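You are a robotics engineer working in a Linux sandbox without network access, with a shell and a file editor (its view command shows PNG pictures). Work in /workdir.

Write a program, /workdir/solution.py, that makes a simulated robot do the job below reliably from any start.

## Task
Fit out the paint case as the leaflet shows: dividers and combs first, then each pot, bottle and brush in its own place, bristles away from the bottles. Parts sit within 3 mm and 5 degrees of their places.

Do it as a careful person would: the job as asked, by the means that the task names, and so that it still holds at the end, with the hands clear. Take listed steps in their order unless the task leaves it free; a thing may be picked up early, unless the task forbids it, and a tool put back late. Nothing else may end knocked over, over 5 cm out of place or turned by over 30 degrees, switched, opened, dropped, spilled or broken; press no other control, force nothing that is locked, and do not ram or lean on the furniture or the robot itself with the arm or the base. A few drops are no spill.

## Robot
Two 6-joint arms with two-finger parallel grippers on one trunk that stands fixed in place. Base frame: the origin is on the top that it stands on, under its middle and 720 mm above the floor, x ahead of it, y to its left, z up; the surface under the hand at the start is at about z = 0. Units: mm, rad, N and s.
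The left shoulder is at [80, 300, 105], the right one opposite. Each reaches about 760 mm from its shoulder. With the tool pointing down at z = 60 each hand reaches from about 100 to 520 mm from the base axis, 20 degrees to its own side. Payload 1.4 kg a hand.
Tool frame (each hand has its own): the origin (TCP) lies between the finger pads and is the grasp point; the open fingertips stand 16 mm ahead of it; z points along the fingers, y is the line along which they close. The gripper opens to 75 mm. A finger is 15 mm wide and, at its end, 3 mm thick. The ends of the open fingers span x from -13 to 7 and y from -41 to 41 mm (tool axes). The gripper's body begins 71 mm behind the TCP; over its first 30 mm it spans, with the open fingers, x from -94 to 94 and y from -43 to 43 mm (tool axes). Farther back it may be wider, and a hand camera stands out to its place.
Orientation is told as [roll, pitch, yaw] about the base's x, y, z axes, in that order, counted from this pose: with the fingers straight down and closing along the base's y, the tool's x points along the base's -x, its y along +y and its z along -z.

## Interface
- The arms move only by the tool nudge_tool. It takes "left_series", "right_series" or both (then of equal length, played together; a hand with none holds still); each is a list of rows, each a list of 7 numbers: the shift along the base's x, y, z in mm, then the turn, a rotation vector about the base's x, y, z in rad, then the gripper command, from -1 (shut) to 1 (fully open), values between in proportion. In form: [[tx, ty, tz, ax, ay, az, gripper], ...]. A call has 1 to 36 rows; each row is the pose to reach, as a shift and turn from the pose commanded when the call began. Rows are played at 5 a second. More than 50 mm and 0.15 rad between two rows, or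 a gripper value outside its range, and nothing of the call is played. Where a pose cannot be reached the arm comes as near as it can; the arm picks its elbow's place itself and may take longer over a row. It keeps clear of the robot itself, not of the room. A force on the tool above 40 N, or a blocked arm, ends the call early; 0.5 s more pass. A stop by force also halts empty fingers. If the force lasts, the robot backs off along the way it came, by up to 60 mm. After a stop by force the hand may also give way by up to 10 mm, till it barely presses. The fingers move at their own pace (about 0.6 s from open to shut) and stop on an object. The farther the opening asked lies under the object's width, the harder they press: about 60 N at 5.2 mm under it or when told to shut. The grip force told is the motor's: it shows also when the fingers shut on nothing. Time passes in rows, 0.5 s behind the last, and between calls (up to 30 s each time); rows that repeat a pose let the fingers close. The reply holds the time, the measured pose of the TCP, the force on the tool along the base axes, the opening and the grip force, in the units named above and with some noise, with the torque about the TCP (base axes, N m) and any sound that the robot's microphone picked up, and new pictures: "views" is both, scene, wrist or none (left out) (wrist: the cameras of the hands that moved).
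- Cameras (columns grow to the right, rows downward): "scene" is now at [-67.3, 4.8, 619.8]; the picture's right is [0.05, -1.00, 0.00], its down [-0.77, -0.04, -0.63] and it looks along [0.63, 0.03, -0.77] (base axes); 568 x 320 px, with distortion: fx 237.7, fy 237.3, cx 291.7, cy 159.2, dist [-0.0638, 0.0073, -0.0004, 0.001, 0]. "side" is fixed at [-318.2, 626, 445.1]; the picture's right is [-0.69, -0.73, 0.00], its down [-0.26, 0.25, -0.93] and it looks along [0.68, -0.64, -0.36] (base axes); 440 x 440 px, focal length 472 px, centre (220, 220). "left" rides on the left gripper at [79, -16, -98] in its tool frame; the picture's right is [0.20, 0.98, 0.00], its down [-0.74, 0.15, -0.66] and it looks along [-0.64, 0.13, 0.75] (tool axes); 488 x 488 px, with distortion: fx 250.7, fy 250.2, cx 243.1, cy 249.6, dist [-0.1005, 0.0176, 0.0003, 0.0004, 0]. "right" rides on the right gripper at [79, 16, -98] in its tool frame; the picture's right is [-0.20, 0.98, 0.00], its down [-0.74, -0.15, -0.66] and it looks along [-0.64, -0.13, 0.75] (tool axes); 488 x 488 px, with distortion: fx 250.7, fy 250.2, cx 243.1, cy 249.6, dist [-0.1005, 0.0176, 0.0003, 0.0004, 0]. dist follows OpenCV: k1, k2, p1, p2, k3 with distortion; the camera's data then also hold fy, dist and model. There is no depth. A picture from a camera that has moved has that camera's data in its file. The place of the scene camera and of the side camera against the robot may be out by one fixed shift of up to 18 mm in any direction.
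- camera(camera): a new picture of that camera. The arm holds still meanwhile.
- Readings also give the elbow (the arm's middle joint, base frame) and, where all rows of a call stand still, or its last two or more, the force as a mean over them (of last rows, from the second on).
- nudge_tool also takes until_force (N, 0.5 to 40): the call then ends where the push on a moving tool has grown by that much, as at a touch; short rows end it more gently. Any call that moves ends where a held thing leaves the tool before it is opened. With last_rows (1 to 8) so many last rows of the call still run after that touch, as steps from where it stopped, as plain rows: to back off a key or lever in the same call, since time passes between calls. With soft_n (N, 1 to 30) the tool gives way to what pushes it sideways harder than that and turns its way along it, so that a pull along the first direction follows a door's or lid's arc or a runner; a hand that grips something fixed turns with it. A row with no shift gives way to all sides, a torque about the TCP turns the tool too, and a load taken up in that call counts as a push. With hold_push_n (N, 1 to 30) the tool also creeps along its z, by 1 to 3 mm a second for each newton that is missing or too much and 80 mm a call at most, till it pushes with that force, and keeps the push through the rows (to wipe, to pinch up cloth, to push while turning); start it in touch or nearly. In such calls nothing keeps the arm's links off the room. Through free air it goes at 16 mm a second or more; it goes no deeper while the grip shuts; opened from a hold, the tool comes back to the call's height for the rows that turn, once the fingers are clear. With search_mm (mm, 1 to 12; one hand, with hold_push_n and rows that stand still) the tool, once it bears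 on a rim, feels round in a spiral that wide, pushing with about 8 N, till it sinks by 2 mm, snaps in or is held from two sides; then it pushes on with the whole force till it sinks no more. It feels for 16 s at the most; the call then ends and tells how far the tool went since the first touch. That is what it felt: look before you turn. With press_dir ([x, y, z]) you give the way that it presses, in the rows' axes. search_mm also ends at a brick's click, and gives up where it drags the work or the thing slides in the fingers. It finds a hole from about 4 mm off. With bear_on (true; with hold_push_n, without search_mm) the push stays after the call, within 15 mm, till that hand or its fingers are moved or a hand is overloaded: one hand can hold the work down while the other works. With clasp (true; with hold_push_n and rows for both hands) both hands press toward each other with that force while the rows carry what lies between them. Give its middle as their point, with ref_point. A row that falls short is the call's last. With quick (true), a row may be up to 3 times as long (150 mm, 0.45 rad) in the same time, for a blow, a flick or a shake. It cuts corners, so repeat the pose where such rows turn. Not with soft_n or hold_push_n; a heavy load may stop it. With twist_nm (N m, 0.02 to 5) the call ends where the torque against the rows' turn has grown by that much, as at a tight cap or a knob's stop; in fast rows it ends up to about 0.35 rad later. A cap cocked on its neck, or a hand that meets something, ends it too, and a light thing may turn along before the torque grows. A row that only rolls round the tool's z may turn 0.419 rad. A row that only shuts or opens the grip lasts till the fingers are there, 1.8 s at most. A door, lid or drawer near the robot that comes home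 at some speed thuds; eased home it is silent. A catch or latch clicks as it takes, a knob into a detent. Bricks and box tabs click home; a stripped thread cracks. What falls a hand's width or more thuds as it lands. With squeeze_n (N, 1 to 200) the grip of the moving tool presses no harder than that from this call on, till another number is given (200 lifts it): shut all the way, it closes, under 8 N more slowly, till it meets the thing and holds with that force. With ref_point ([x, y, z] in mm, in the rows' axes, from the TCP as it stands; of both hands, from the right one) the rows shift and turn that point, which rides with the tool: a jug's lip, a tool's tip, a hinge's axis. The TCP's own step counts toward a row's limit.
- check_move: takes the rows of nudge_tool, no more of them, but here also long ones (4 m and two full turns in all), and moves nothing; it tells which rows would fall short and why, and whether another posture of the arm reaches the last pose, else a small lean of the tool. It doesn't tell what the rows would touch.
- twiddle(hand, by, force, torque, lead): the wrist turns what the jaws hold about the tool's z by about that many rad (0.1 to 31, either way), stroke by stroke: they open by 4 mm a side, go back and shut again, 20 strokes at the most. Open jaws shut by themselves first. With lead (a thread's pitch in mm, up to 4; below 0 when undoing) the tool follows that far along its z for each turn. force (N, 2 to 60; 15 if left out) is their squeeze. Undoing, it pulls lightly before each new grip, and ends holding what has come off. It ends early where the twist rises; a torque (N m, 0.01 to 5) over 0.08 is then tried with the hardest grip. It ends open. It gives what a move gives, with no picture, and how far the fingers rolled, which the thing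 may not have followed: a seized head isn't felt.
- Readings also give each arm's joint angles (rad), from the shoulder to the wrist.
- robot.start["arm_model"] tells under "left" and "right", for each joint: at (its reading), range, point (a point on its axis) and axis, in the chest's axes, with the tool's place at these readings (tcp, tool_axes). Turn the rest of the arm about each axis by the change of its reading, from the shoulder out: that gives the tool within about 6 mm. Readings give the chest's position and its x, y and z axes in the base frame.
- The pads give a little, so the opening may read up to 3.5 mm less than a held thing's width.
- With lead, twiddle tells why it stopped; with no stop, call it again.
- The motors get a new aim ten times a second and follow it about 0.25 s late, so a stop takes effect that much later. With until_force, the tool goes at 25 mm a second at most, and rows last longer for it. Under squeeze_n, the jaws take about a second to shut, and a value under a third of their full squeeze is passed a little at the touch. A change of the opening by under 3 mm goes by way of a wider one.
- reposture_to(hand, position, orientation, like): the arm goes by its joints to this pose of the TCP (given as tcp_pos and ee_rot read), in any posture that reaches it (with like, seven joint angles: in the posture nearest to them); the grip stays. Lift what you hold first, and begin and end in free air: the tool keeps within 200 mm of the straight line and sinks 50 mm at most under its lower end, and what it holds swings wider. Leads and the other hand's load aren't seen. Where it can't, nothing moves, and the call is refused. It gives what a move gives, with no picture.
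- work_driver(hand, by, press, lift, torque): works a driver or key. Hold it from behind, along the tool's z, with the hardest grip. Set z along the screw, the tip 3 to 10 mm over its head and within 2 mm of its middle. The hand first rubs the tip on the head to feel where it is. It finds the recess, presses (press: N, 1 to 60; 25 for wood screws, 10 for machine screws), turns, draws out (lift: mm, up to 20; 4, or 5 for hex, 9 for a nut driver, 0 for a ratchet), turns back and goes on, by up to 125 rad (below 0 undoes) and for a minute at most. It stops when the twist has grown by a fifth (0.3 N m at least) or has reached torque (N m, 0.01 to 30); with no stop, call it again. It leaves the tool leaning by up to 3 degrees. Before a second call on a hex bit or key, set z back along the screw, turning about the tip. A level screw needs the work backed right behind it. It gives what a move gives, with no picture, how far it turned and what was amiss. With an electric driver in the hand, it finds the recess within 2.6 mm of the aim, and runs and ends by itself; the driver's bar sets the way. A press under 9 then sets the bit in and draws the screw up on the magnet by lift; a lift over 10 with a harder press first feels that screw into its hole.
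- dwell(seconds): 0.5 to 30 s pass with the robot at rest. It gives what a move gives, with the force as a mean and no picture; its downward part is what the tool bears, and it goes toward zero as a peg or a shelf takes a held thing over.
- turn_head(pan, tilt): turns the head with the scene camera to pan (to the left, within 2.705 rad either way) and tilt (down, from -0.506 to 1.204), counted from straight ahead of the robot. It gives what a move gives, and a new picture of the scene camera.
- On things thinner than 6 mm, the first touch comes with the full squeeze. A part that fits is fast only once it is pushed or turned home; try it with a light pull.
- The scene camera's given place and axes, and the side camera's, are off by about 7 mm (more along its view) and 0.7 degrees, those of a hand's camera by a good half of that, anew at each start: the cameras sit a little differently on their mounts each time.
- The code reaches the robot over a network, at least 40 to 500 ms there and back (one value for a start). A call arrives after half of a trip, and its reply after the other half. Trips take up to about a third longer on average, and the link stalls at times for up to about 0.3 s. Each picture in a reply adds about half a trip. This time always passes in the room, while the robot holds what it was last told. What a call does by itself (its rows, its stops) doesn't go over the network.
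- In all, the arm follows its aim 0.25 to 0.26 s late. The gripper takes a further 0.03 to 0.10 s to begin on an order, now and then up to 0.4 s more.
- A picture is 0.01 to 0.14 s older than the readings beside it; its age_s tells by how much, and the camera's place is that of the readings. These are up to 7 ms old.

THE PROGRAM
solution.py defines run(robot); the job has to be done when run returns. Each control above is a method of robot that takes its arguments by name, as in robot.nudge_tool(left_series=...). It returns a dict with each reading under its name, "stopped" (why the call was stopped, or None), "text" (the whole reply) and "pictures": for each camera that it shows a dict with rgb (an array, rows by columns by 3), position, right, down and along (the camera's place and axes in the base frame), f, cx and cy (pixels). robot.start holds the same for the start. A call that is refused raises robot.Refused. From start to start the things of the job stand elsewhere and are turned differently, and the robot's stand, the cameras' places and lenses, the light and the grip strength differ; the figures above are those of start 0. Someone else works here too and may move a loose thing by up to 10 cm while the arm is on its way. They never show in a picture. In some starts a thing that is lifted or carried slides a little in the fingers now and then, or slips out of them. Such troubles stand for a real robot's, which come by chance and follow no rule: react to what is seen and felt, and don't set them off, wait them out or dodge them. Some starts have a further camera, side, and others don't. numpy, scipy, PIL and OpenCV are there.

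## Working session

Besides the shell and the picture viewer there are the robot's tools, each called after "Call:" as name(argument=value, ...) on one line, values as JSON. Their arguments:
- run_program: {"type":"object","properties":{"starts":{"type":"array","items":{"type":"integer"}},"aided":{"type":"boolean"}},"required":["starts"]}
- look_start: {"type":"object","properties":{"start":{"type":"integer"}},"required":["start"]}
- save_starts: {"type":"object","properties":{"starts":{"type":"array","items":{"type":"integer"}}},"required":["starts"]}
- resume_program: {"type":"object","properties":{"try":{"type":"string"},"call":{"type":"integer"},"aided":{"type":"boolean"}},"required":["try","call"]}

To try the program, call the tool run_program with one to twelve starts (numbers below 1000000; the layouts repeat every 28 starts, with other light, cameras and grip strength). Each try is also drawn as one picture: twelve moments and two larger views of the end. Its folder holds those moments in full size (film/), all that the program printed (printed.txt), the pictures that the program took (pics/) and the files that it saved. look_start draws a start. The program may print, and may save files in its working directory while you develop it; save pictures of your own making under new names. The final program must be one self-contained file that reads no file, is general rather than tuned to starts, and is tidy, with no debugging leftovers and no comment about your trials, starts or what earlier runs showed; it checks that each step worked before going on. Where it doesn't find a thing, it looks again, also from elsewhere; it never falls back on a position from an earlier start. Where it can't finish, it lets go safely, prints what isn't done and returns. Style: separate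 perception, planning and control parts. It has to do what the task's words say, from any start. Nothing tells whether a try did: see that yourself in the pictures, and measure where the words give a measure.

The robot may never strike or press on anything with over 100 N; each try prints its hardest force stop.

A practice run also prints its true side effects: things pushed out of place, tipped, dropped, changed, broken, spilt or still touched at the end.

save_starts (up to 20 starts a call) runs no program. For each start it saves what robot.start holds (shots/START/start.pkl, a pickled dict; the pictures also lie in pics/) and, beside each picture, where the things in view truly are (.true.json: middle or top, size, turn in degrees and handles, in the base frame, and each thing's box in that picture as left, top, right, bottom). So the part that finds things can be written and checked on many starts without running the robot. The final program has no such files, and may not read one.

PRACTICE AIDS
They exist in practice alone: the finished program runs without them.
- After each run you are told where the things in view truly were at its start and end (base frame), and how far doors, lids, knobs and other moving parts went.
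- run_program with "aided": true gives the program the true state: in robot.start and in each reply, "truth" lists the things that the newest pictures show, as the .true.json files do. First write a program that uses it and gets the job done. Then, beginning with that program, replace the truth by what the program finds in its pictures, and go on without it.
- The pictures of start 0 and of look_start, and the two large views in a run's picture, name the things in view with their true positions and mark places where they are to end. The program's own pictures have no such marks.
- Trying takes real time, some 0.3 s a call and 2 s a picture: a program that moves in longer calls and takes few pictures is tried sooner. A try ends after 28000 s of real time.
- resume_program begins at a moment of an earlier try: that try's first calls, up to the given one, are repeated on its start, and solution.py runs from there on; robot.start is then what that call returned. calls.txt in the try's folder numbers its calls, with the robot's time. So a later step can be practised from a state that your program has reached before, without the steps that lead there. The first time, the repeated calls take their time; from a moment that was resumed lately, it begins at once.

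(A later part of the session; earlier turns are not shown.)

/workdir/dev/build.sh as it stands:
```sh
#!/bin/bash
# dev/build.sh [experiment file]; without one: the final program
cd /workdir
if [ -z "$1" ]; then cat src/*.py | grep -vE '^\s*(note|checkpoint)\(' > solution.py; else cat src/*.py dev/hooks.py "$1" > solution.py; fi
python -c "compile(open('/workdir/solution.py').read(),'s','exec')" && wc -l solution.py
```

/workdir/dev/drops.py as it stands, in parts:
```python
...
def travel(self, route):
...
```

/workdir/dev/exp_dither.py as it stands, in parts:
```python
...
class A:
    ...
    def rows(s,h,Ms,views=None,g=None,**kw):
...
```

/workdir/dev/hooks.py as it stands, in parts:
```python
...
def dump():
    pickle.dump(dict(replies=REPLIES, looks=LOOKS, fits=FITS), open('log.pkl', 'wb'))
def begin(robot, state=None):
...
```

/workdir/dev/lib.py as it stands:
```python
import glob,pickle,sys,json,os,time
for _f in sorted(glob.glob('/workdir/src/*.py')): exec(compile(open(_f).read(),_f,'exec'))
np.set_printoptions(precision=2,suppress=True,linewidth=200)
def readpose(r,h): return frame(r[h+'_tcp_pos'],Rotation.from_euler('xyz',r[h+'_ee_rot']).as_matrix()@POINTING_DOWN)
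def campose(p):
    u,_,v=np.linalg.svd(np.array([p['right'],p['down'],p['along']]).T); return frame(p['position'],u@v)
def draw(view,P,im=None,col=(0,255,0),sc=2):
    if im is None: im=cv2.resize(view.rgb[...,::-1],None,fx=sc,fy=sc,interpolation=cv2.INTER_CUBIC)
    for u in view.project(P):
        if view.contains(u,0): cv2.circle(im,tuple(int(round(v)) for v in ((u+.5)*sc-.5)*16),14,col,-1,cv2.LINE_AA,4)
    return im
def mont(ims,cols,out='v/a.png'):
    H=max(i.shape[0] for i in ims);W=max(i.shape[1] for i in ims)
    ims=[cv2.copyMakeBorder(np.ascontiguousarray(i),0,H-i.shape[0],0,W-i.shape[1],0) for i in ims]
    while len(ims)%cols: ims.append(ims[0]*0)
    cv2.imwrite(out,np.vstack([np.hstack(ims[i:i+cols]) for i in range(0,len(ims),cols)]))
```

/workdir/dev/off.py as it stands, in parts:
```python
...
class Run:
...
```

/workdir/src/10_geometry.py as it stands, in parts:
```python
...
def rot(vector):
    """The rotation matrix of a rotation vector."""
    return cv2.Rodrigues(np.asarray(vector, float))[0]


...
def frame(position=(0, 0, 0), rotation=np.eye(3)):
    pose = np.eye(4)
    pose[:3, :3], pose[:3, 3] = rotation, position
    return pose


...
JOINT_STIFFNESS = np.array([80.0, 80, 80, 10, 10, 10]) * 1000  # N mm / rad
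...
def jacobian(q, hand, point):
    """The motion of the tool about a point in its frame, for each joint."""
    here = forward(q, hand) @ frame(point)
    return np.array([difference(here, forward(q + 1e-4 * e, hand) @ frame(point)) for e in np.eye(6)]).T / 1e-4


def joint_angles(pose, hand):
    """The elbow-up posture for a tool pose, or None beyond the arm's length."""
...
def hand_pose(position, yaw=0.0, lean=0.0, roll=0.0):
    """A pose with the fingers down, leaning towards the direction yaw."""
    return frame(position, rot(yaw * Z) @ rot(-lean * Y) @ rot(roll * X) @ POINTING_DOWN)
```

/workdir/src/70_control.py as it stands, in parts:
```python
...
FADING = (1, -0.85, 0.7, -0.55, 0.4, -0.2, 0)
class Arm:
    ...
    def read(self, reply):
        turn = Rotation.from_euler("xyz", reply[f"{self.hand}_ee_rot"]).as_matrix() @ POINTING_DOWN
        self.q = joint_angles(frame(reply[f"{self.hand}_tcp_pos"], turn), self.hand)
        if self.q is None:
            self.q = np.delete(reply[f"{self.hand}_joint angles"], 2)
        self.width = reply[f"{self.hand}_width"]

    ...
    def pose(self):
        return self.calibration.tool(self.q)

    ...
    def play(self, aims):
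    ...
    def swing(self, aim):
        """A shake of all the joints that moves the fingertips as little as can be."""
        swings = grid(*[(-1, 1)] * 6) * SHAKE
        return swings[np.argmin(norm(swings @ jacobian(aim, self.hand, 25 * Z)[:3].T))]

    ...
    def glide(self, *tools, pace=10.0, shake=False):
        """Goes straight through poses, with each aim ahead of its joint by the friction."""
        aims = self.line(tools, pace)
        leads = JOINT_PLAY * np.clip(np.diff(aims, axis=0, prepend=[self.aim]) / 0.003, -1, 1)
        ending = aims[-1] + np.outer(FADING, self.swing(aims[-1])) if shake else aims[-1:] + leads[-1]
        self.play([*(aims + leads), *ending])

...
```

```bash
cd /workdir; d=runs/034_start14; awk '$1>=175' $d/log.txt | grep -vE "locate" | cut -c1-170 | awk '$1<250 || $1>426'| head -150
```

```text
175 sight short divider 1 True 0.89 2.11 1.00 [ -0.4   -0.92   0.   558.87 340.51   6.01]
175 plan short divider 1 left 7.93 True [ 36.25 -14.95  15.    -0.58   1.88  -1.88]
178 sight short divider 1 True 0.96 2.25 1.00 [ -0.41  -0.91  -0.01 566.9  344.05   1.52]
181 at grip [ 2.44  0.05  0.35 -0.02 -0.64  0.08]
182 width 28.70 [ 2.54  0.05  0.25 -0.02 -0.64  0.08]
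191 other hand 0.88 0.96
192 at grip [-0.72  0.29  0.76  0.09 -0.14  0.34]
193 width 4.10 [-0.66  0.31  0.25 -0.09 -0.    0.32]
241 plan short divider 1 right 1.32 True [ 3.    0.   29.    0.7  -0.    3.06]
244 sight short divider 1 True 0.88 1.99 0.97 [  -0.      0.      1.    429.05 -191.95   -0.88]
246 at grip [-0.96 -1.31 -0.69 -0.25  0.04  0.2 ]
247 width 4.00 [-1.06 -1.5  -0.79 -0.25  0.04  0.15]
429 sight short divider 1 True 0.82 2.05 0.99 [  0.01  -0.01   1.   471.48 322.14  -0.29]
431 at grip [ 0.19  0.01 -0.39  0.1   0.18  0.1 ]
432 width 4.40 [ 0.39  0.12 -0.46  0.11  0.05  0.06]
437 checkpoint lined up short divider 1 wall 998
439   over [-1.06 -0.7  -0.19]
440   step 0 [1.01 0.27 4.62] slack 4.20 [-0.3  -0.52  0.07]
441   step 0 [1.36 0.73 6.38] slack 4.20 [-0.41 -0.59  0.06]
442   step 0 [ 1.92 -2.44  7.51] slack 4.20 [-0.65 -0.7   0.26]
443   step 0 [ 3.27 -0.25  8.  ] slack 4.20 [-0.4  -0.87  0.18]
444   step 0 [-0.35  0.02  2.82] slack 4.20 [-0.2  -0.4   0.09]
445   step 1 [-1.74 -0.39  8.07] slack 4 [-0.3  -0.46 -0.08]
446   step 1 [-2.63  1.99  7.43] slack 4 [ 0.09  0.23 -0.04]
447   step 1 [-5.05  2.73  7.34] slack 4 [0.25 0.07 0.22]
448   step 1 [-4.17  3.06  6.64] slack 4 [ 0.48  1.14 -0.18]
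449   step 1 [-5.62  3.95  7.73] slack 4 [ 0.37 -0.33  0.13]
449 TROUBLE short divider 1 the short divider 1 doesn't go in
464 plan short divider 1 left 1.77 False [ 3.    0.   29.    0.   -0.45  0.  ]
467 sight short divider 1 True 0.91 2.16 1.00 [  0.    -0.01   1.   398.47 235.78  -0.98]
491 plan short divider 1 left 2.27 True [ 3.    0.   29.    0.24 -0.    3.13]
494 sight short divider 1 True 0.89 2.13 1.00 [  0.    -0.01   1.   398.44 237.03  -1.3 ]
494 plan short divider 1 left 1.77 False [ 3.    0.   29.    0.   -0.45  0.  ]
497 sight short divider 1 True 0.91 2.16 0.99 [  0.    -0.01   1.   398.62 235.58  -1.11]
515 plan short divider 1 left 2.41 True [ 3.    0.   29.    0.24 -0.    3.13]
518 sight short divider 1 True 0.85 2.09 1.00 [  0.    -0.     1.   398.19 236.84  -1.15]
520 at grip [ 0.57 -0.11 -0.02  0.02 -0.08 -0.11]
521 width 4.20 [-0.03 -0.11  0.15  0.06  0.07 -0.1 ]
542 plan short divider 1 left 1.99 False [ 3.    0.   29.    0.   -0.45  0.  ]
547 sight short divider 1 True 0.92 2.14 0.99 [  0.01   0.01   1.   186.93 -67.94   2.28]
549 at grip [ 0.6  -0.03 -0.74 -0.08  0.02  0.16]
550 width 4.10 [ 0.3   0.46 -0.67  0.06  0.09  0.09]
556 checkpoint lined up short divider 1 wall 1220
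558   over [-0.21  0.47 -0.2 ]
559   step 0 [2.38 0.27 7.46] slack 4.20 [-0.41 -1.15  0.18]
560   step 0 [2.56 1.66 7.45] slack 4.20 [-0.34 -1.16 -0.14]
561   step 0 [ 2.75 -1.88  7.43] slack 4.20 [-0.26 -1.14 -0.09]
562   step 0 [ 2.48 -0.27  7.05] slack 4.20 [-0.34 -0.75 -0.12]
563   step 0 [0.89 0.72 7.75] slack 4.20 [-0.3  -1.15 -0.11]
564   step 0 [3.39 4.78 7.51] slack 4.20 [-0.16 -1.26  0.06]
565   step 0 [ 2.27 -4.    7.15] slack 4.20 [-0.33 -1.02  0.  ]
566   step 0 [ 2.33 -1.31  7.13] slack 4.20 [-0.53 -0.32 -0.2 ]
567   step 0 [-2.78  0.27  4.91] slack 4.20 [-0.38 -0.41 -0.01]
567 TROUBLE short divider 1 the short divider 1 doesn't go in
571 checkpoint lined up short divider 1 wall 1279
572   over [ 0.78  0.3  -0.27]
573   step 0 [2.04 0.53 2.35] slack 4.20 [-0.15 -0.55  0.2 ]
574   step 1 [-1.14 -0.13  0.54] slack 4 [-0.16  0.07  0.03]
575   home 0.65 [ 0.55 -0.79  0.64 -0.2  -0.22 -0.1 ]
580   measured short divider 1 [-0.27 -0.33  0.39  0.11 -0.26 -0.03]
580 inspected short divider 1 [-0.27 -0.33  0.39  0.11 -0.26 -0.03]
580 checkpoint done short divider 1 wall 1304
580 RESULT short divider 1 True
580 plan short divider 2 left 1.36 False [ 3.   0.  29.   0.  -0.3  0. ]
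585 at grip [-0.25  0.94 -0.91 -0.19  0.01  0.12]
586 width 4.30 [-0.25  0.64 -0.93 -0.3   0.05  0.14]
590 DROPPED short divider 2 row 3 of 11 [461.62 274.07 107.73]
590 TROUBLE short divider 2 injected slip
595 sight short divider 2 True 0.98 1.98 0.93 [ -0.63   0.61   0.48 476.08 338.08   2.93]
595 plan short divider 2 None inf False None
595 TROUBLE short divider 2 the short divider 2 is out of reach
598 sight short divider 2 True 0.91 1.89 0.75 [ -0.55  -0.4    0.73 461.06 345.23   6.41]
598 plan short divider 2 left 3.10 False [ 3.    0.   29.    0.   -0.45  0.  ]
601 sight short divider 2 True 0.81 1.83 0.77 [ -0.61  -0.51   0.61 463.7  342.13  10.48]
605 at grip [ 7.88  0.11 10.85  0.34 -2.53  0.12]
606 width 0.10 [ 1.76 -0.46  2.1   0.13 -0.43 -0.14]
607 TROUBLE short divider 2 the short divider 2 wasn't gripped
609 plan short divider 2 None inf False None
609 TROUBLE short divider 2 the short divider 2 is out of reach
611 checkpoint done short divider 2 wall 1413
611 RESULT short divider 2 False
611 plan comb 1 left 2.10 False [ 0.    0.   26.    0.    0.    3.14]
617 TROUBLE comb 1 something is in the left hand's way
749 plan comb 1 left 4.09 False [ 0.    0.   26.    0.    0.    3.14]
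754 TROUBLE comb 1 something is in the left hand's way
878 plan comb 1 left 4.91 False [ 0.   0.  26.   0.  -0.3  0. ]
883 TROUBLE comb 1 something is in the left hand's way
987 plan comb 1 left 6.37 False [ 0.   0.  26.   0.  -0.6  0. ]
992 TROUBLE comb 1 something is in the left hand's way
1030 plan comb 1 right 3.37 False [ 0.    0.   26.    0.   -0.75  0.  ]
1041 at grip [-0.85  0.86 -0.49 -0.13  0.35  0.15]
1042 width 11.20 [-0.56  0.53 -0.64 -0.29  0.33  0.11]
1048 DROPPED comb 1 row 22 of 25 [336.61  96.16  78.15]
1048 TROUBLE comb 1 injected slip
1055 sight comb 1 True 0.96 1.60 1.00 [  0.7   -0.02  -0.72 409.23 -25.54  54.65]
1071 plan comb 1 right 4.26 True [-42.     0.    -4.5   -3.14  -0.    -0.  ]
1077 sight comb 1 True 0.68 1.45 1.00 [  0.81  -0.27  -0.53 407.01  -7.46  71.81]
1093 plan comb 1 right 2.79 True [42.    0.   -4.5  -0.    3.14  0.  ]
1096 sight comb 1 True 0.79 1.35 0.81 [  0.88   0.    -0.47 403.77  -5.98  68.16]
1112 plan comb 1 right 2.88 True [44.32  0.   -4.33 -0.    2.99  0.  ]
1115 sight comb 1 False 0.66 0.92 0.31 False
1118 sight comb 1 False 0.73 1.09 0.86 False
1122 sight comb 1 True 0.79 1.48 1.00 [ -0.39  -0.8   -0.45 345.65 -54.4   64.25]
1142 plan comb 1 right 2.69 True [ 45.08 -11.28  15.     1.57   0.16   0.16]
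1147 sight comb 1 True 0.70 1.27 0.73 [  0.     0.01  -1.   350.2   88.06  32.  ]
1167 plan comb 1 left 4.21 True [-44.32   0.    -4.33  -3.13  -0.     0.24]
1176 sight comb 1 True 0.81 1.01 0.46 [ -0.01   0.    -1.   348.69  86.2   29.26]
1178 TROUBLE comb 1 something is in the left hand's way
1200 plan comb 1 left 5.24 True [-42.     0.    -4.5   -3.14  -0.    -0.  ]
1203 sight comb 1 True 0.88 1.17 0.72 [ -0.04   0.     1.   351.57  85.8    5.69]
1203 plan comb 1 left 3.21 False [ 0.  0. 26.  0.  0.  0.]
1206 sight comb 1 True 0.86 1.39 0.94 [  0.     0.01   1.   346.91  86.57  11.  ]
1208 TROUBLE comb 1 something is in the left hand's way
1210 checkpoint done comb 1 wall 2056
1210 RESULT comb 1 False
```

```bash
cd /workdir; export OMP_NUM_THREADS=1 OPENBLAS_NUM_THREADS=1; cat > /tmp/a.py <<'E'
exec(open('dev/off.py').read())
np.set_printoptions(precision=0,suppress=True,linewidth=200)
for name,hand,lo,hi in (('034_start12','left',109,146),('034_start14','left',596,618)):
  r=Run(name); cmd=readpose(r.R[0],hand); rows=[]
  for c in sorted(r.R):
    n,k=r.K[c]; R=r.R[c]
    if n=='nudge_tool' and hand+'_series' in k:
        m=np.array(k[hand+'_series'][-1][:6]); cmd=frame(cmd[:3,3]+m[:3],rot(m[3:])@cmd[:3,:3])
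        q=r.q(c,hand); aim=joint_angles(cmd,hand)
        if aim is None or q is None: continue
        J=jacobian(q,hand,0*Z); W=np.r_[R[hand+'_contact_force'],1000*np.array(R[hand+'_ft_torque'])]
        d=-J.T@W/JOINT_STIFFNESS
        rows.append(np.r_[aim-q,d])
        if lo<=c<=hi: print(c,(aim-q)*1000,d*1000,(aim-q-d)*1000,R.get('stopped'))
  a=np.array(rows)*1000; print(np.percentile(a[:,:6]-a[:,6:],[2,10,50,90,98],axis=0))
E
python /tmp/a.py
```

```text
109 [  2. -12.  16. -11.  -1.  -5.] [ 1.  1.  7. 46. -9.  4.] [  1. -13.   9. -57.   7.  -9.] None
110 [  1. -10.   6.  -6.  -7.  -8.] [-1.  3.  8. 32.  6. -3.] [  2. -13.  -1. -38. -13.  -5.] None
114 [-0. -0.  1. -1. -1. -1.] [-0. -4. -4. -2.  2. -5.] [-0.  4.  5.  1. -3.  4.] None
115 [ 0. -0.  1. -1. -1. -0.] [ 1. -2. -2.  0. -5.  1.] [-1.  2.  3. -1.  5. -1.] None
116 [  2. -12.  -5.   1.  -1.  -1.] [ -2.  -1.  -4. -25.  10.  -6.] [  4. -11.  -1.  26. -11.   6.] None
117 [ -46.   28.  -14. -142.  181.   30.] [ -41.   10.  -14. -190.  188.   26.] [-4. 19. -0. 48. -7.  4.] None
118 [ -45.   30.  -16. -140.  179.   28.] [ -43.   13.  -10. -180.  200.   31.] [ -1.  17.  -5.  39. -21.  -3.] None
119 [ -43.   29.  -17. -140.  179.   29.] [ -38.   12.   -9. -156.  184.   39.] [ -5.  17.  -8.  17.  -5. -10.] None
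120 [ -41.   28.  -14. -141.  181.   32.] [ -39.   14.  -11. -191.  187.   31.] [-1. 14. -2. 49. -6.  2.] None
121 [-6. 24.  6. 17. 53.  9.] [ -6.  11.   3. -14.  55.   1.] [ 0. 12.  3. 31. -2.  9.] None
122 [-6. 23.  7. 16. 53. 10.] [ -1.   8.   2. -15.  33.   0.] [-4. 16.  5. 32. 20. 10.] None
123 [-5. 23.  8. 16. 53. 10.] [-4.  9.  7. 28. 38.  5.] [ -1.  14.   1. -12.  15.   4.] None
124 [-5. 23.  7. 16. 53. 10.] [-6.  3.  4. 25. 44.  5.] [ 1. 20.  4. -9. 10.  5.] None
135 [  2. -11.   9.   1.   8.  10.] [ 0.  1.  3. 20. -3.  6.] [  2. -11.   5. -20.  11.   4.] None
136 [-3. 28. 14. 23.  3.  8.] [-1. 13.  8. 17. -6.  3.] [-2. 16.  6.  6.  8.  5.] None
139 [-2. 12.  0. 34. -5.  4.] [-1.  6.  6. 32. -5.  6.] [-1.  6. -6.  2. -1. -2.] None
140 [ 1. -6.  0. -4.  3.  1.] [  1.  -0.  -3. -22.  -3.   1.] [-0. -5.  3. 18.  6.  0.] None
141 [ 1.  5. -7. -7. -8. -9.] [  2.  -4. -10. -61. -12.  -5.] [-1.  9.  3. 54.  4. -4.] None
142 [  3.   8.  -5. -13. -11.  -6.] [  1.  -7.  -7. -21.  -7.  -7.] [ 1. 15.  2.  8. -4.  1.] None
143 [  3.   9.  -6. -12.  -9.  -5.] [  1.  -4.  -4. -16.  -5.  -2.] [ 3. 13. -2.  4. -5. -3.] None
144 [  3.   9.  -6. -12. -10.  -6.] [ -0.  -2.  -3. -20.  -2.  -3.] [ 4. 11. -2.  8. -7. -2.] None
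145 [  3.   9.  -5. -12. -10.  -6.] [ -4.  -3.  -4. -17.  14.  -8.] [  7.  12.  -1.   5. -23.   3.] None
146 [ 1. -1. -6.  0. -0.  2.] [ 2.  1.  0. -2. -5. -1.] [-0. -1. -6.  2.  5.  3.] None
[[ -8. -17. -30. -51. -20. -12.]
 [ -5. -11. -11. -31. -10.  -6.]
 [ -1.   2.  -1.   3.  -1.   1.]
 [  4.  16.   8.  39.  14.   8.]
 [  7.  27.  11.  63.  20.  11.]]
596 [ -6.  -4.  10. -10.  -8. -10.] [ 2.  3.  7. 29. -0. -3.] [ -7.  -7.   3. -38.  -8.  -7.] None
599 [ 1. -1.  2. -6. -0. -9.] [-1.  1.  8. 40.  8.  6.] [  2.  -2.  -6. -47.  -8. -15.] None
603 [  0.  11.   4.  23. -12.   4.] [-2.  5.  2.  6. -4.  2.] [ 2.  6.  1. 17. -8.  2.] None
604 [  2.  16.   9.  43. -14.   8.] [  1.  14.  11.  38. -17.   9.] [ 1.  2. -3.  5.  2. -0.] None
605 [ -1.  17.  13.  56. -21.  11.] [-3. 20. 21. 78. -6.  9.] [  2.  -3.  -9. -21. -15.   2.] None
606 [ -0.  11.   7.  31. -12.   8.] [  3.   6.  11.  40. -10.   3.] [-4.  5. -4. -9. -2.  5.] None
607 [  1.  16.  17.  50. -11.   9.] [-3. 16. 15. 52. -1.  7.] [  4.  -0.   2.  -1. -10.   3.] None
608 [  1.  16.  15.  56. -11.   9.] [  1.  21.  22.  80. -19.  15.] [ -0.  -5.  -7. -24.   7.  -6.] None
609 [ 4. -2.  3.  2.  7.  6.] [-0. -4. -2. -2. 11.  3.] [ 4.  2.  5.  4. -4.  4.] None
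610 [ 3. -3.  3.  2.  7.  6.] [-2.  3.  7. 32.  5.  5.] [  5.  -6.  -4. -30.   2.   1.] None
611 [  6.   2. -15.  14.   7.   7.] [-2.  1.  1.  4.  6.  4.] [  8.   1. -16.  10.   1.   3.] None
612 [ 0. -2. -1.  4. -8. -1.] [-1. -1. -3. -5.  2.  0.] [  1.  -1.   2.   8. -10.  -1.] None
613 [-1.  4. -0. -2. -7. -3.] [ -3.  -4.  -9. -25.  13.   1.] [  2.   8.   8.  23. -20.  -4.] None
617 [-1. -1.  0. -2. -0. -1.] [ 1.  1.  1.  2. -7.  2.] [-2. -3. -1. -3.  6. -2.] None
618 [-1. -1.  0. -2. -0. -1.] [ 0. -2. -4. -9. -3. -1.] [-1.  1.  4.  7.  2. -0.] None
[[ -8. -15. -20. -46. -19. -11.]
 [ -5.  -8. -15. -26. -12.  -7.]
 [ -1.   2.  -4.   4.   1.   0.]
 [  5.  14.   4.  40.  11.   6.]
 [  8.  20.  10.  57.  18.  11.]]
```

```bash
cd /workdir; cp -r src src_bak6; cat > dev/e6.py <<'E'
def run(robot):
    job = begin(robot); arm = job.arms[0]; R = job.robot
    def show(tag, r): print(tag, 't', r['time'], r['left_tcp_pos'], r['left_ee_rot'], r['left_contact_force'], r['left_width'], r.get('stopped'), np.array(r['left_joint angles']), [l for l in r['text'].split('\n') if ':' not in l or 'reach' in l])
    def relax(tag):
        r = R.dwell(seconds=0.5); show(tag + ' before', r)
        try:
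            r = R.reposture_to(hand='left', position=r['left_tcp_pos'], orientation=r['left_ee_rot'], like=r['left_joint angles']); show(tag + ' after ', r)
            arm.read(r); arm.aim = arm.q
        except R.Refused as e: print(tag, 'refused', e)
        arm.play([*(arm.aim + np.outer(FADING, arm.swing(arm.aim)))]); print('   aim - q', (arm.aim - arm.q) * 1000, arm.pose[:3, 3])
    relax('free')
    arm.opening = 0
    arm.travel([joint_angles(hand_pose((250, 560, 100), 0.9, 0.15), 'left')]); relax('moved')
    arm.glide(hand_pose((250, 560, 0), 0.9, 0.15), pace=6); relax('on table')
    arm.glide(hand_pose((250, 560, 100), 0.9, 0.15), pace=10)
    arm.glide(hand_pose((100, 700, 150), 1.5, 0.3), pace=30)
    arm.glide(hand_pose((100, 790, 150), 1.5, 0.6), pace=20); print('clipped?', arm.pose[:3, 3]); relax('far')
    arm.glide(hand_pose((250, 560, 100), 0.9, 0.15), pace=30, shake=True); print('back', arm.pose[:3, 3])
    arm.travel([joint_angles(hand_pose((500, 300, 150), 0, 0.6), 'left')])
    arm.glide(hand_pose((640, 300, 250), 0, 1.0), pace=20); print('far x?', arm.pose[:3, 3])
    dump()
E
dev/build.sh dev/e6.py
```

```text
2517 solution.py
```

Call:
run_program(starts=[0], aided=true)

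```text
start 0: the program ran to its end; ended at 40 s after 20 calls; force stops 0; side effects: none; picture: runs/035_start0/film.png
truly, at the start (base frame, mm): wooden paint case middle [383.0, 7.0, 22.0], turned -88.0 degrees; long divider middle [189.0, 43.0, 20.0], turned -93.0 degrees; short divider middle [426.0, 330.0, 20.0], turned -84.0 degrees; short divider middle [430.0, 294.0, 20.0], turned -84.0 degrees; short divider middle [434.0, 258.0, 20.0], turned -84.0 degrees; short divider middle [438.0, 222.0, 20.0], turned -84.0 degrees; short divider middle [443.0, 187.0, 20.0], turned -84.0 degrees; brush comb middle [111.0, 72.0, 15.0], turned -2.0 degrees; brush comb middle [112.0, -105.0, 15.0], turned 3.0 degrees; red paint pot middle [178.0, -274.0, 28.0], turned -89.0 degrees; orange paint pot middle [167.0, -374.0, 28.0], turned 99.0 degrees; yellow paint pot middle [239.0, -142.0, 28.0], turned 76.0 degrees; green paint pot middle [427.0, -404.0, 28.0], turned 171.0 degrees; blue paint pot middle [126.0, -194.0, 28.0], turned 4.0 degrees; purple paint pot middle [345.0, -276.0, 28.0], turned -94.0 degrees; oil bottle middle [436.0, -216.0, 37.0], turned 24.0 degrees
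truly, at the end (base frame, mm): wooden paint case middle [383.0, 7.0, 22.0], turned -88.0 degrees; long divider middle [189.0, 43.0, 20.0], turned -93.0 degrees; short divider middle [426.0, 330.0, 20.0], turned -84.0 degrees; short divider middle [430.0, 294.0, 20.0], turned -84.0 degrees; short divider middle [434.0, 258.0, 20.0], turned -84.0 degrees; short divider middle [438.0, 222.0, 20.0], turned -84.0 degrees; short divider middle [443.0, 187.0, 20.0], turned -84.0 degrees; brush comb middle [111.0, 72.0, 15.0], turned -2.0 degrees; brush comb middle [112.0, -105.0, 15.0], turned 3.0 degrees; red paint pot middle [178.0, -274.0, 28.0], turned -89.0 degrees; orange paint pot middle [167.0, -374.0, 28.0], turned 99.0 degrees; yellow paint pot middle [239.0, -142.0, 28.0], turned 76.0 degrees; green paint pot middle [427.0, -404.0, 28.0], turned 171.0 degrees; blue paint pot middle [126.0, -194.0, 28.0], turned 4.0 degrees; purple paint pot middle [345.0, -276.0, 28.0], turned -94.0 degrees; oil bottle middle [436.0, -216.0, 37.0], turned 24.0 degrees
free before t 3.1 [397.0, 295.5, 117.7] [-0.009, 0.016, 0.0] [-0.2, 0.7, -1.0] 74.9 None [0.01 0.44 0.   1.31 1.4  1.56 0.01] []
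free after  t 3.9 [397.0, 295.4, 117.7] [-0.009, 0.016, 0.0] [1.1, 0.1, -0.3] 74.9 None [0.01 0.44 0.   1.31 1.4  1.56 0.01] []
   aim - q [-0.82 -3.46  1.65  0.79  0.95  3.18] [397.6 295.1 116.9]
moved before t 9.3 [250.2, 560.6, 98.0] [0.003, -0.143, 0.9] [0.5, 1.0, 0.8] 0.1 None [-0.94  0.23  0.    1.66  1.11  1.57 -0.04] []
moved after  t 10.1 [250.1, 560.2, 97.8] [0.003, -0.141, 0.9] [-0.4, 0.5, 0.1] 0.1 None [-0.94  0.23  0.    1.66  1.11  1.57 -0.04] []
   aim - q [-1.34 -0.41 -2.8   0.25 -1.15 -0.32] [249.9 559.5  97. ]
on table before t 17.4 [249.5, 561.5, 18.5] [0.004, -0.16, 0.899] [-0.4, -0.9, 14.6] 0.1 None [-0.94  0.29  0.    1.92  0.78  1.57 -0.04] []
on table after  t 18.2 [249.5, 561.7, 19.8] [0.003, -0.163, 0.899] [1.7, -0.8, 1.4] 0.1 None [-0.94  0.28  0.    1.91  0.79  1.57 -0.04] []
   aim - q [-0.76  0.17 -1.52  0.32  0.67 -1.73] [249.6 561.1  19.5]
clipped? [ 99.1 789.3 149.8]
far before t 28.0 [99.1, 789.3, 149.7] [0.0, -0.597, 1.499] [-0.9, -0.3, -0.3] 0.1 None [-1.49  0.48  0.    1.2   0.87  1.58  0.01] []
far after  t 28.8 [99.8, 789.0, 149.7] [0.0, -0.598, 1.498] [0.0, -0.9, 0.4] 0.1 None [-1.49  0.48  0.    1.2   0.87  1.58  0.01] []
   aim - q [ 2.5  -1.8   1.04 -5.23  0.88  1.21] [ 98.6 788.2 148.7]
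back [248.3 560.1  98.8]
far x? [637.9 301.3 249.3]
```

```bash
cd /workdir; export OMP_NUM_THREADS=1 OPENBLAS_NUM_THREADS=1; grep -hE "sight|plan|DROP" runs/034_start12/log.txt | tail -12;  grep -E "sight|plan|DROP|locate" runs/034_start13/log.txt | tail -22; grep -E "sight|plan|DROP" runs/034_start15/log.txt | tail; cat dev/multi.py
```

```text
886 plan short divider 2 None inf False None
886 plan comb 1 left 1.33 False [ 0.    0.   26.    0.24 -0.    3.13]
899 DROPPED comb 1 row 11 of 16 [359.98  60.52 113.88]
902 sight comb 1 True 0.79 1.38 1.00 [  0.51   0.32  -0.8  288.46 -43.    71.26]
910 plan comb 1 right 3.80 True [-44.32   0.    -4.33  -3.13  -0.     0.24]
919 sight comb 1 True 0.81 1.27 0.94 [  0.52  -0.33  -0.79 298.24 -91.56  22.23]
925 plan comb 1 left 3.80 True [42.    0.   -4.5  -3.14 -0.   -0.  ]
935 sight comb 1 True 0.70 1.14 0.65 [  0.64  -0.1   -0.76 307.01 -88.6   24.  ]
935 plan comb 1 None inf False None
945 sight comb 1 False 0.65 1.36 1.00 False
948 sight comb 1 True 0.75 1.24 0.76 [  0.68   0.    -0.73 304.2  -88.89  24.23]
948 plan comb 1 None inf False None
105   locate ['orange pot'] e0.89 c0.51 s1.85 sh1.00 [-9.27  4.99 -2.66 -0.18  0.09  0.  ] 0.5s
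105   locate ['orange pot'] e0.31 c0.33 s0.87 sh1.00 [-21.7    5.75  -2.88  -0.14  -0.01  -0.  ] 0.5s
105   locate ['orange pot'] e0.36 c0.33 s0.87 sh1.00 [-7.02 26.53 -1.94 -0.04  0.1   0.  ] 0.5s
108   locate ['brown bottle'] e0.93 c0.45 s1.61 sh1.00 [-8.18  1.49 -3.02 -0.23  0.41  0.  ] 0.5s
108   locate ['brown bottle'] e0.93 c0.45 s1.59 sh1.00 [-10.07   3.42  -3.16  -0.23   0.44   0.  ] 0.4s
108   locate ['brown bottle'] e0.91 c0.46 s1.58 sh1.00 [  9.44 -12.24  -2.47  -0.26   0.32   0.  ] 0.3s
108   locate ['brown bottle'] e0.53 c0.36 s1.02 sh1.00 [-19.8    4.46  -1.51   0.41   0.01   0.  ] 0.5s
108   locate ['brown bottle'] e0.48 c0.39 s1.01 sh1.00 [ 7.18 12.81 -0.92  0.13 -0.11 -0.  ] 0.5s
108 plan long divider left 0.53 False [-67.5    0.    28.     0.24  -0.     3.13]
116   locate ['stand'] e0.84 c0.94 s1.91 sh0.75 [-3.07  1.11  1.17  0.42  0.47 -0.43] 0.8s
116   locate ['long divider'] e0.89 c0.71 s1.41 sh0.41 [0.1  0.05 0.02 0.12 0.03 0.01] 0.4s
124 DROPPED long divider row 8 of 9 [414.02 152.77 104.43]
130   locate ['case'] e0.79 c0.76 s1.63 sh0.89 [0.43 0.95 0.22 0.1  0.02 0.42] 1.2s
130   locate ['long divider'] e0.50 c0.71 s1.01 sh0.90 [-2.06 -0.71  3.14  0.5   7.33  1.22] 0.3s
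130   locate ['long divider'] e0.76 c0.71 s1.40 sh0.96 [-9.22  1.3   2.51 26.44  5.88  5.21] 0.5s
130 plan long divider None inf False None
133   locate ['case'] e0.80 c0.79 s1.68 sh0.94 [-0.55 -0.84 -0.18  0.04  0.04 -0.28] 1.2s
133   locate ['case'] e0.80 c0.77 s1.66 sh0.94 [-10.55   5.12  -0.18   0.04   0.04  -0.41] 1.2s
133   locate ['case'] e0.37 c0.52 s0.80 sh0.93 [ -1.51   4.13   0.69  -0.03   0.51 -13.15] 1.2s
133   locate ['case'] e0.56 c0.52 s1.06 sh0.94 [10.55 -5.07 -0.22 -0.09 -0.05 -0.37] 1.1s
133   locate ['case'] e0.52 c0.63 s1.01 sh0.86 [ -6.32 -19.8    0.03   0.09   0.08  -0.36] 1.1s
133 plan long divider None inf False None
111 plan long divider left 0.95 False [-67.5    0.    28.     0.24  -0.     3.13]
128 DROPPED long divider row 5 of 10 [324.69 121.38 116.83]
132 sight long divider True 0.95 1.56 0.69 [ -0.01  -0.     1.   249.58 182.74   0.15]
134 plan long divider left 1.93 False [-22.5    0.    28.     0.    -0.15   0.  ]
138 sight long divider True 0.93 1.59 0.46 [  0.1    0.01  -0.99 248.57 181.76  31.93]
138 plan long divider None inf False None
144 sight long divider True 0.97 1.48 0.60 [ -0.01   0.01   1.   248.75 181.31   0.38]
146 plan long divider left 3.42 False [-22.5    0.    28.     0.    -0.45   0.  ]
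150 sight long divider True 0.98 1.50 0.51 [  0.14   0.    -0.99 249.01 183.05  31.94]
150 plan long divider None inf False None
# python dev/multi.py scale cols run:call[:x:y:w][p] ...
import sys,subprocess,cv2,numpy as np
ims=[]
for a in sys.argv[3:]:
    run,c=a.split(':',1); subprocess.run(['python','dev/show.py',run,sys.argv[1],'1',c]); im=cv2.imread('v/a.png'); cv2.putText(im,run,(60,16),0,.5,(0,0,255),1); ims.append(im)
cols=int(sys.argv[2]); H=max(i.shape[0] for i in ims);W=max(i.shape[1] for i in ims)
ims=[cv2.copyMakeBorder(i,0,H-i.shape[0],0,W-i.shape[1],0) for i in ims]
while len(ims)%cols: ims.append(ims[0]*0)
cv2.imwrite('/workdir/v/a.png',np.vstack([np.hstack(ims[i:i+cols]) for i in range(0,len(ims),cols)]))
```

```bash
cd /workdir; export OMP_NUM_THREADS=1 OPENBLAS_NUM_THREADS=1; grep -hE "sight" runs/034_start12/log.txt | grep "divider 2"; python dev/multi.py 1 3 034_start12:883 034_start12:902 034_start12:919 034_start13:130 034_start15:132 034_start15:138 034_start14:595 034_start14:1055 034_start14:1203 2>&1 | tail -3
```

```text
883 sight short divider 2 True 0.97 2.34 1.00 [ -0.09   1.    -0.01 501.71 162.87   1.4 ]
886 sight short divider 2 True 0.99 2.28 0.92 [ -0.09   1.     0.01 499.69 164.57   1.88]
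```

View /workdir/v/a.png

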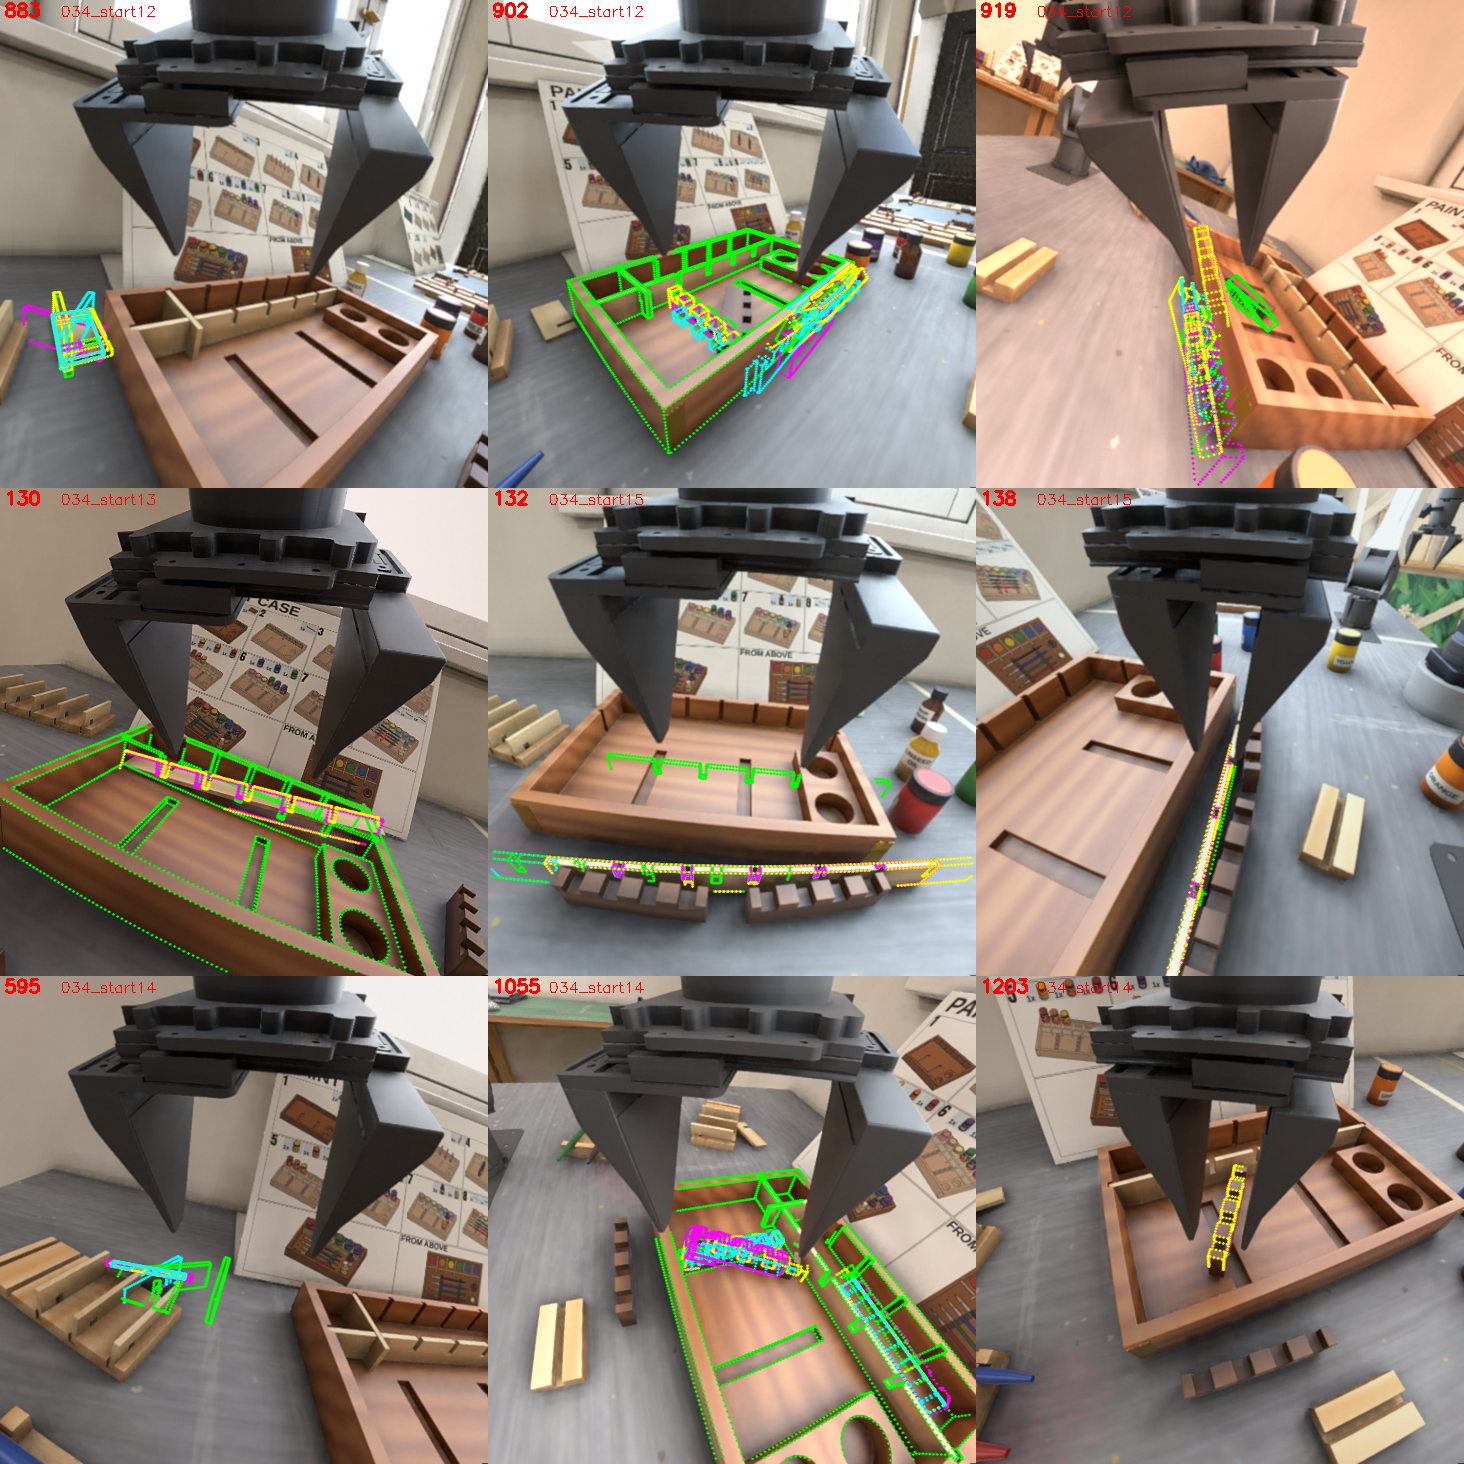

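```bash
cd /workdir; for d in runs/0[12][0-9]_* runs/03[0-3]_*; do n=$(grep -c "at grip" $d/log.txt 2>/dev/null); s=$(grep -E "left the tool|slipped|leaves the tool|!! nudge_tool [a-zA-Z]" $d/log.txt 2>/dev/null | grep -v "None" | cut -c1-110 | head -3 | tr '\n' '|'); if [ "${n:-0}" -gt 2 ] || [ -n "$s" ]; then k=""; if [ -n "$s" ]; then c=$(echo $s | cut -d' ' -f1); k=$(awk -v c=$c '$1<=c && /at grip/{n++} $1<=c && / plan /{p=$3" "$4} END{print "grip#" n, p}' $d/log.txt); fi; echo "$(basename $d) grips=$n $k $s"; fi; done | tail -70
```

```text
018_start0 grips=8  
019_start0 grips=6  
021_start0 grips=3  
023_start0 grips=5  
024_start1 grips=12  
024_start10 grips=20  
024_start11 grips=21  
024_start12 grips=8  
024_start2 grips=22  
024_start3 grips=23  
024_start4 grips=23 grip#15 green pot 252 !! nudge_tool stopped in row 2 (right hand): the held thing left the tool; the commanded pose is now the m|252 TROUBLE green pot the right arm was stopped: stopped in row 2 (right hand): the held thing left the tool; |
024_start5 grips=13  
024_start7 grips=13  
024_start8 grips=20  
024_start9 grips=19  
025_start13 grips=21  
025_start14 grips=32  
025_start15 grips=27 grip#10 orange pot 300 !! nudge_tool stopped in row 4 (left hand): the held thing left the tool; the commanded pose is now the me|300 TROUBLE orange pot the left arm was stopped: stopped in row 4 (left hand): the held thing left the tool; t|310 !! nudge_tool stopped in row 1 (left hand): the held thing left the tool; the commanded pose is now the me|
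027_start17 grips=23  
027_start18 grips=23 grip#10 red pot 311 !! nudge_tool stopped in row 1 (left hand): the held thing left the tool; the commanded pose is now the me|311 TROUBLE red pot the left arm was stopped: stopped in row 1 (left hand): the held thing left the tool; the |429 !! nudge_tool stopped in row 17 (left hand): the held thing left the tool; the commanded pose is now the m|
027_start20 grips=20 grip#10 orange pot 317 !! nudge_tool stopped in row 9 (left hand): the held thing left the tool; the commanded pose is now the me|317 TROUBLE orange pot the left arm was stopped: stopped in row 9 (left hand): the held thing left the tool; t|
027_start21 grips=21  
027_start22 grips=21  
027_start23 grips=30 grip#19 blue pot 589 !! nudge_tool stopped in row 11 (right hand): the held thing left the tool; the commanded pose is now the |589 TROUBLE blue pot the right arm was stopped: stopped in row 11 (right hand): the held thing left the tool; |
027_start24 grips=20  
027_start25 grips=23  
027_start26 grips=21  
027_start27 grips=26  
028_start18 grips=3 grip#2 blue pot 478 !! nudge_tool stopped in row 7 (right hand): the held thing left the tool; the commanded pose is now the m|478 TROUBLE blue pot the right arm was stopped: stopped in row 7 (right hand): the held thing left the tool; t|512 !! nudge_tool stopped in row 9 (right hand): the force on the tool passed its limit at 40 N (the readings |
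029_start18 grips=5 grip#1 blue pot 449 !! nudge_tool stopped in row 14 (right hand): the held thing left the tool; the commanded pose is now the |449 TROUBLE blue pot the right arm was stopped: stopped in row 14 (right hand): the held thing left the tool; |
030_start23 grips=5  
031_start28 grips=22  
031_start29 grips=21  
031_start30 grips=21  
031_start31 grips=24  
031_start32 grips=21  
031_start33 grips=21  
031_start34 grips=20  
031_start35 grips=21  
031_start36 grips=20  
031_start37 grips=24  
031_start38 grips=9 grip#9 comb 2 285 !! nudge_tool stopped in row 16 (right hand): the held thing left the tool; the commanded pose is now the |285 TROUBLE comb 2 the right arm was stopped: stopped in row 16 (right hand): the held thing left the tool; th|
031_start39 grips=4 grip#1 long divider 119 !! nudge_tool stopped in row 13 (right hand): the held thing left the tool; the commanded pose is now the |119 TROUBLE long divider the right arm was stopped: stopped in row 13 (right hand): the held thing left the to|
```

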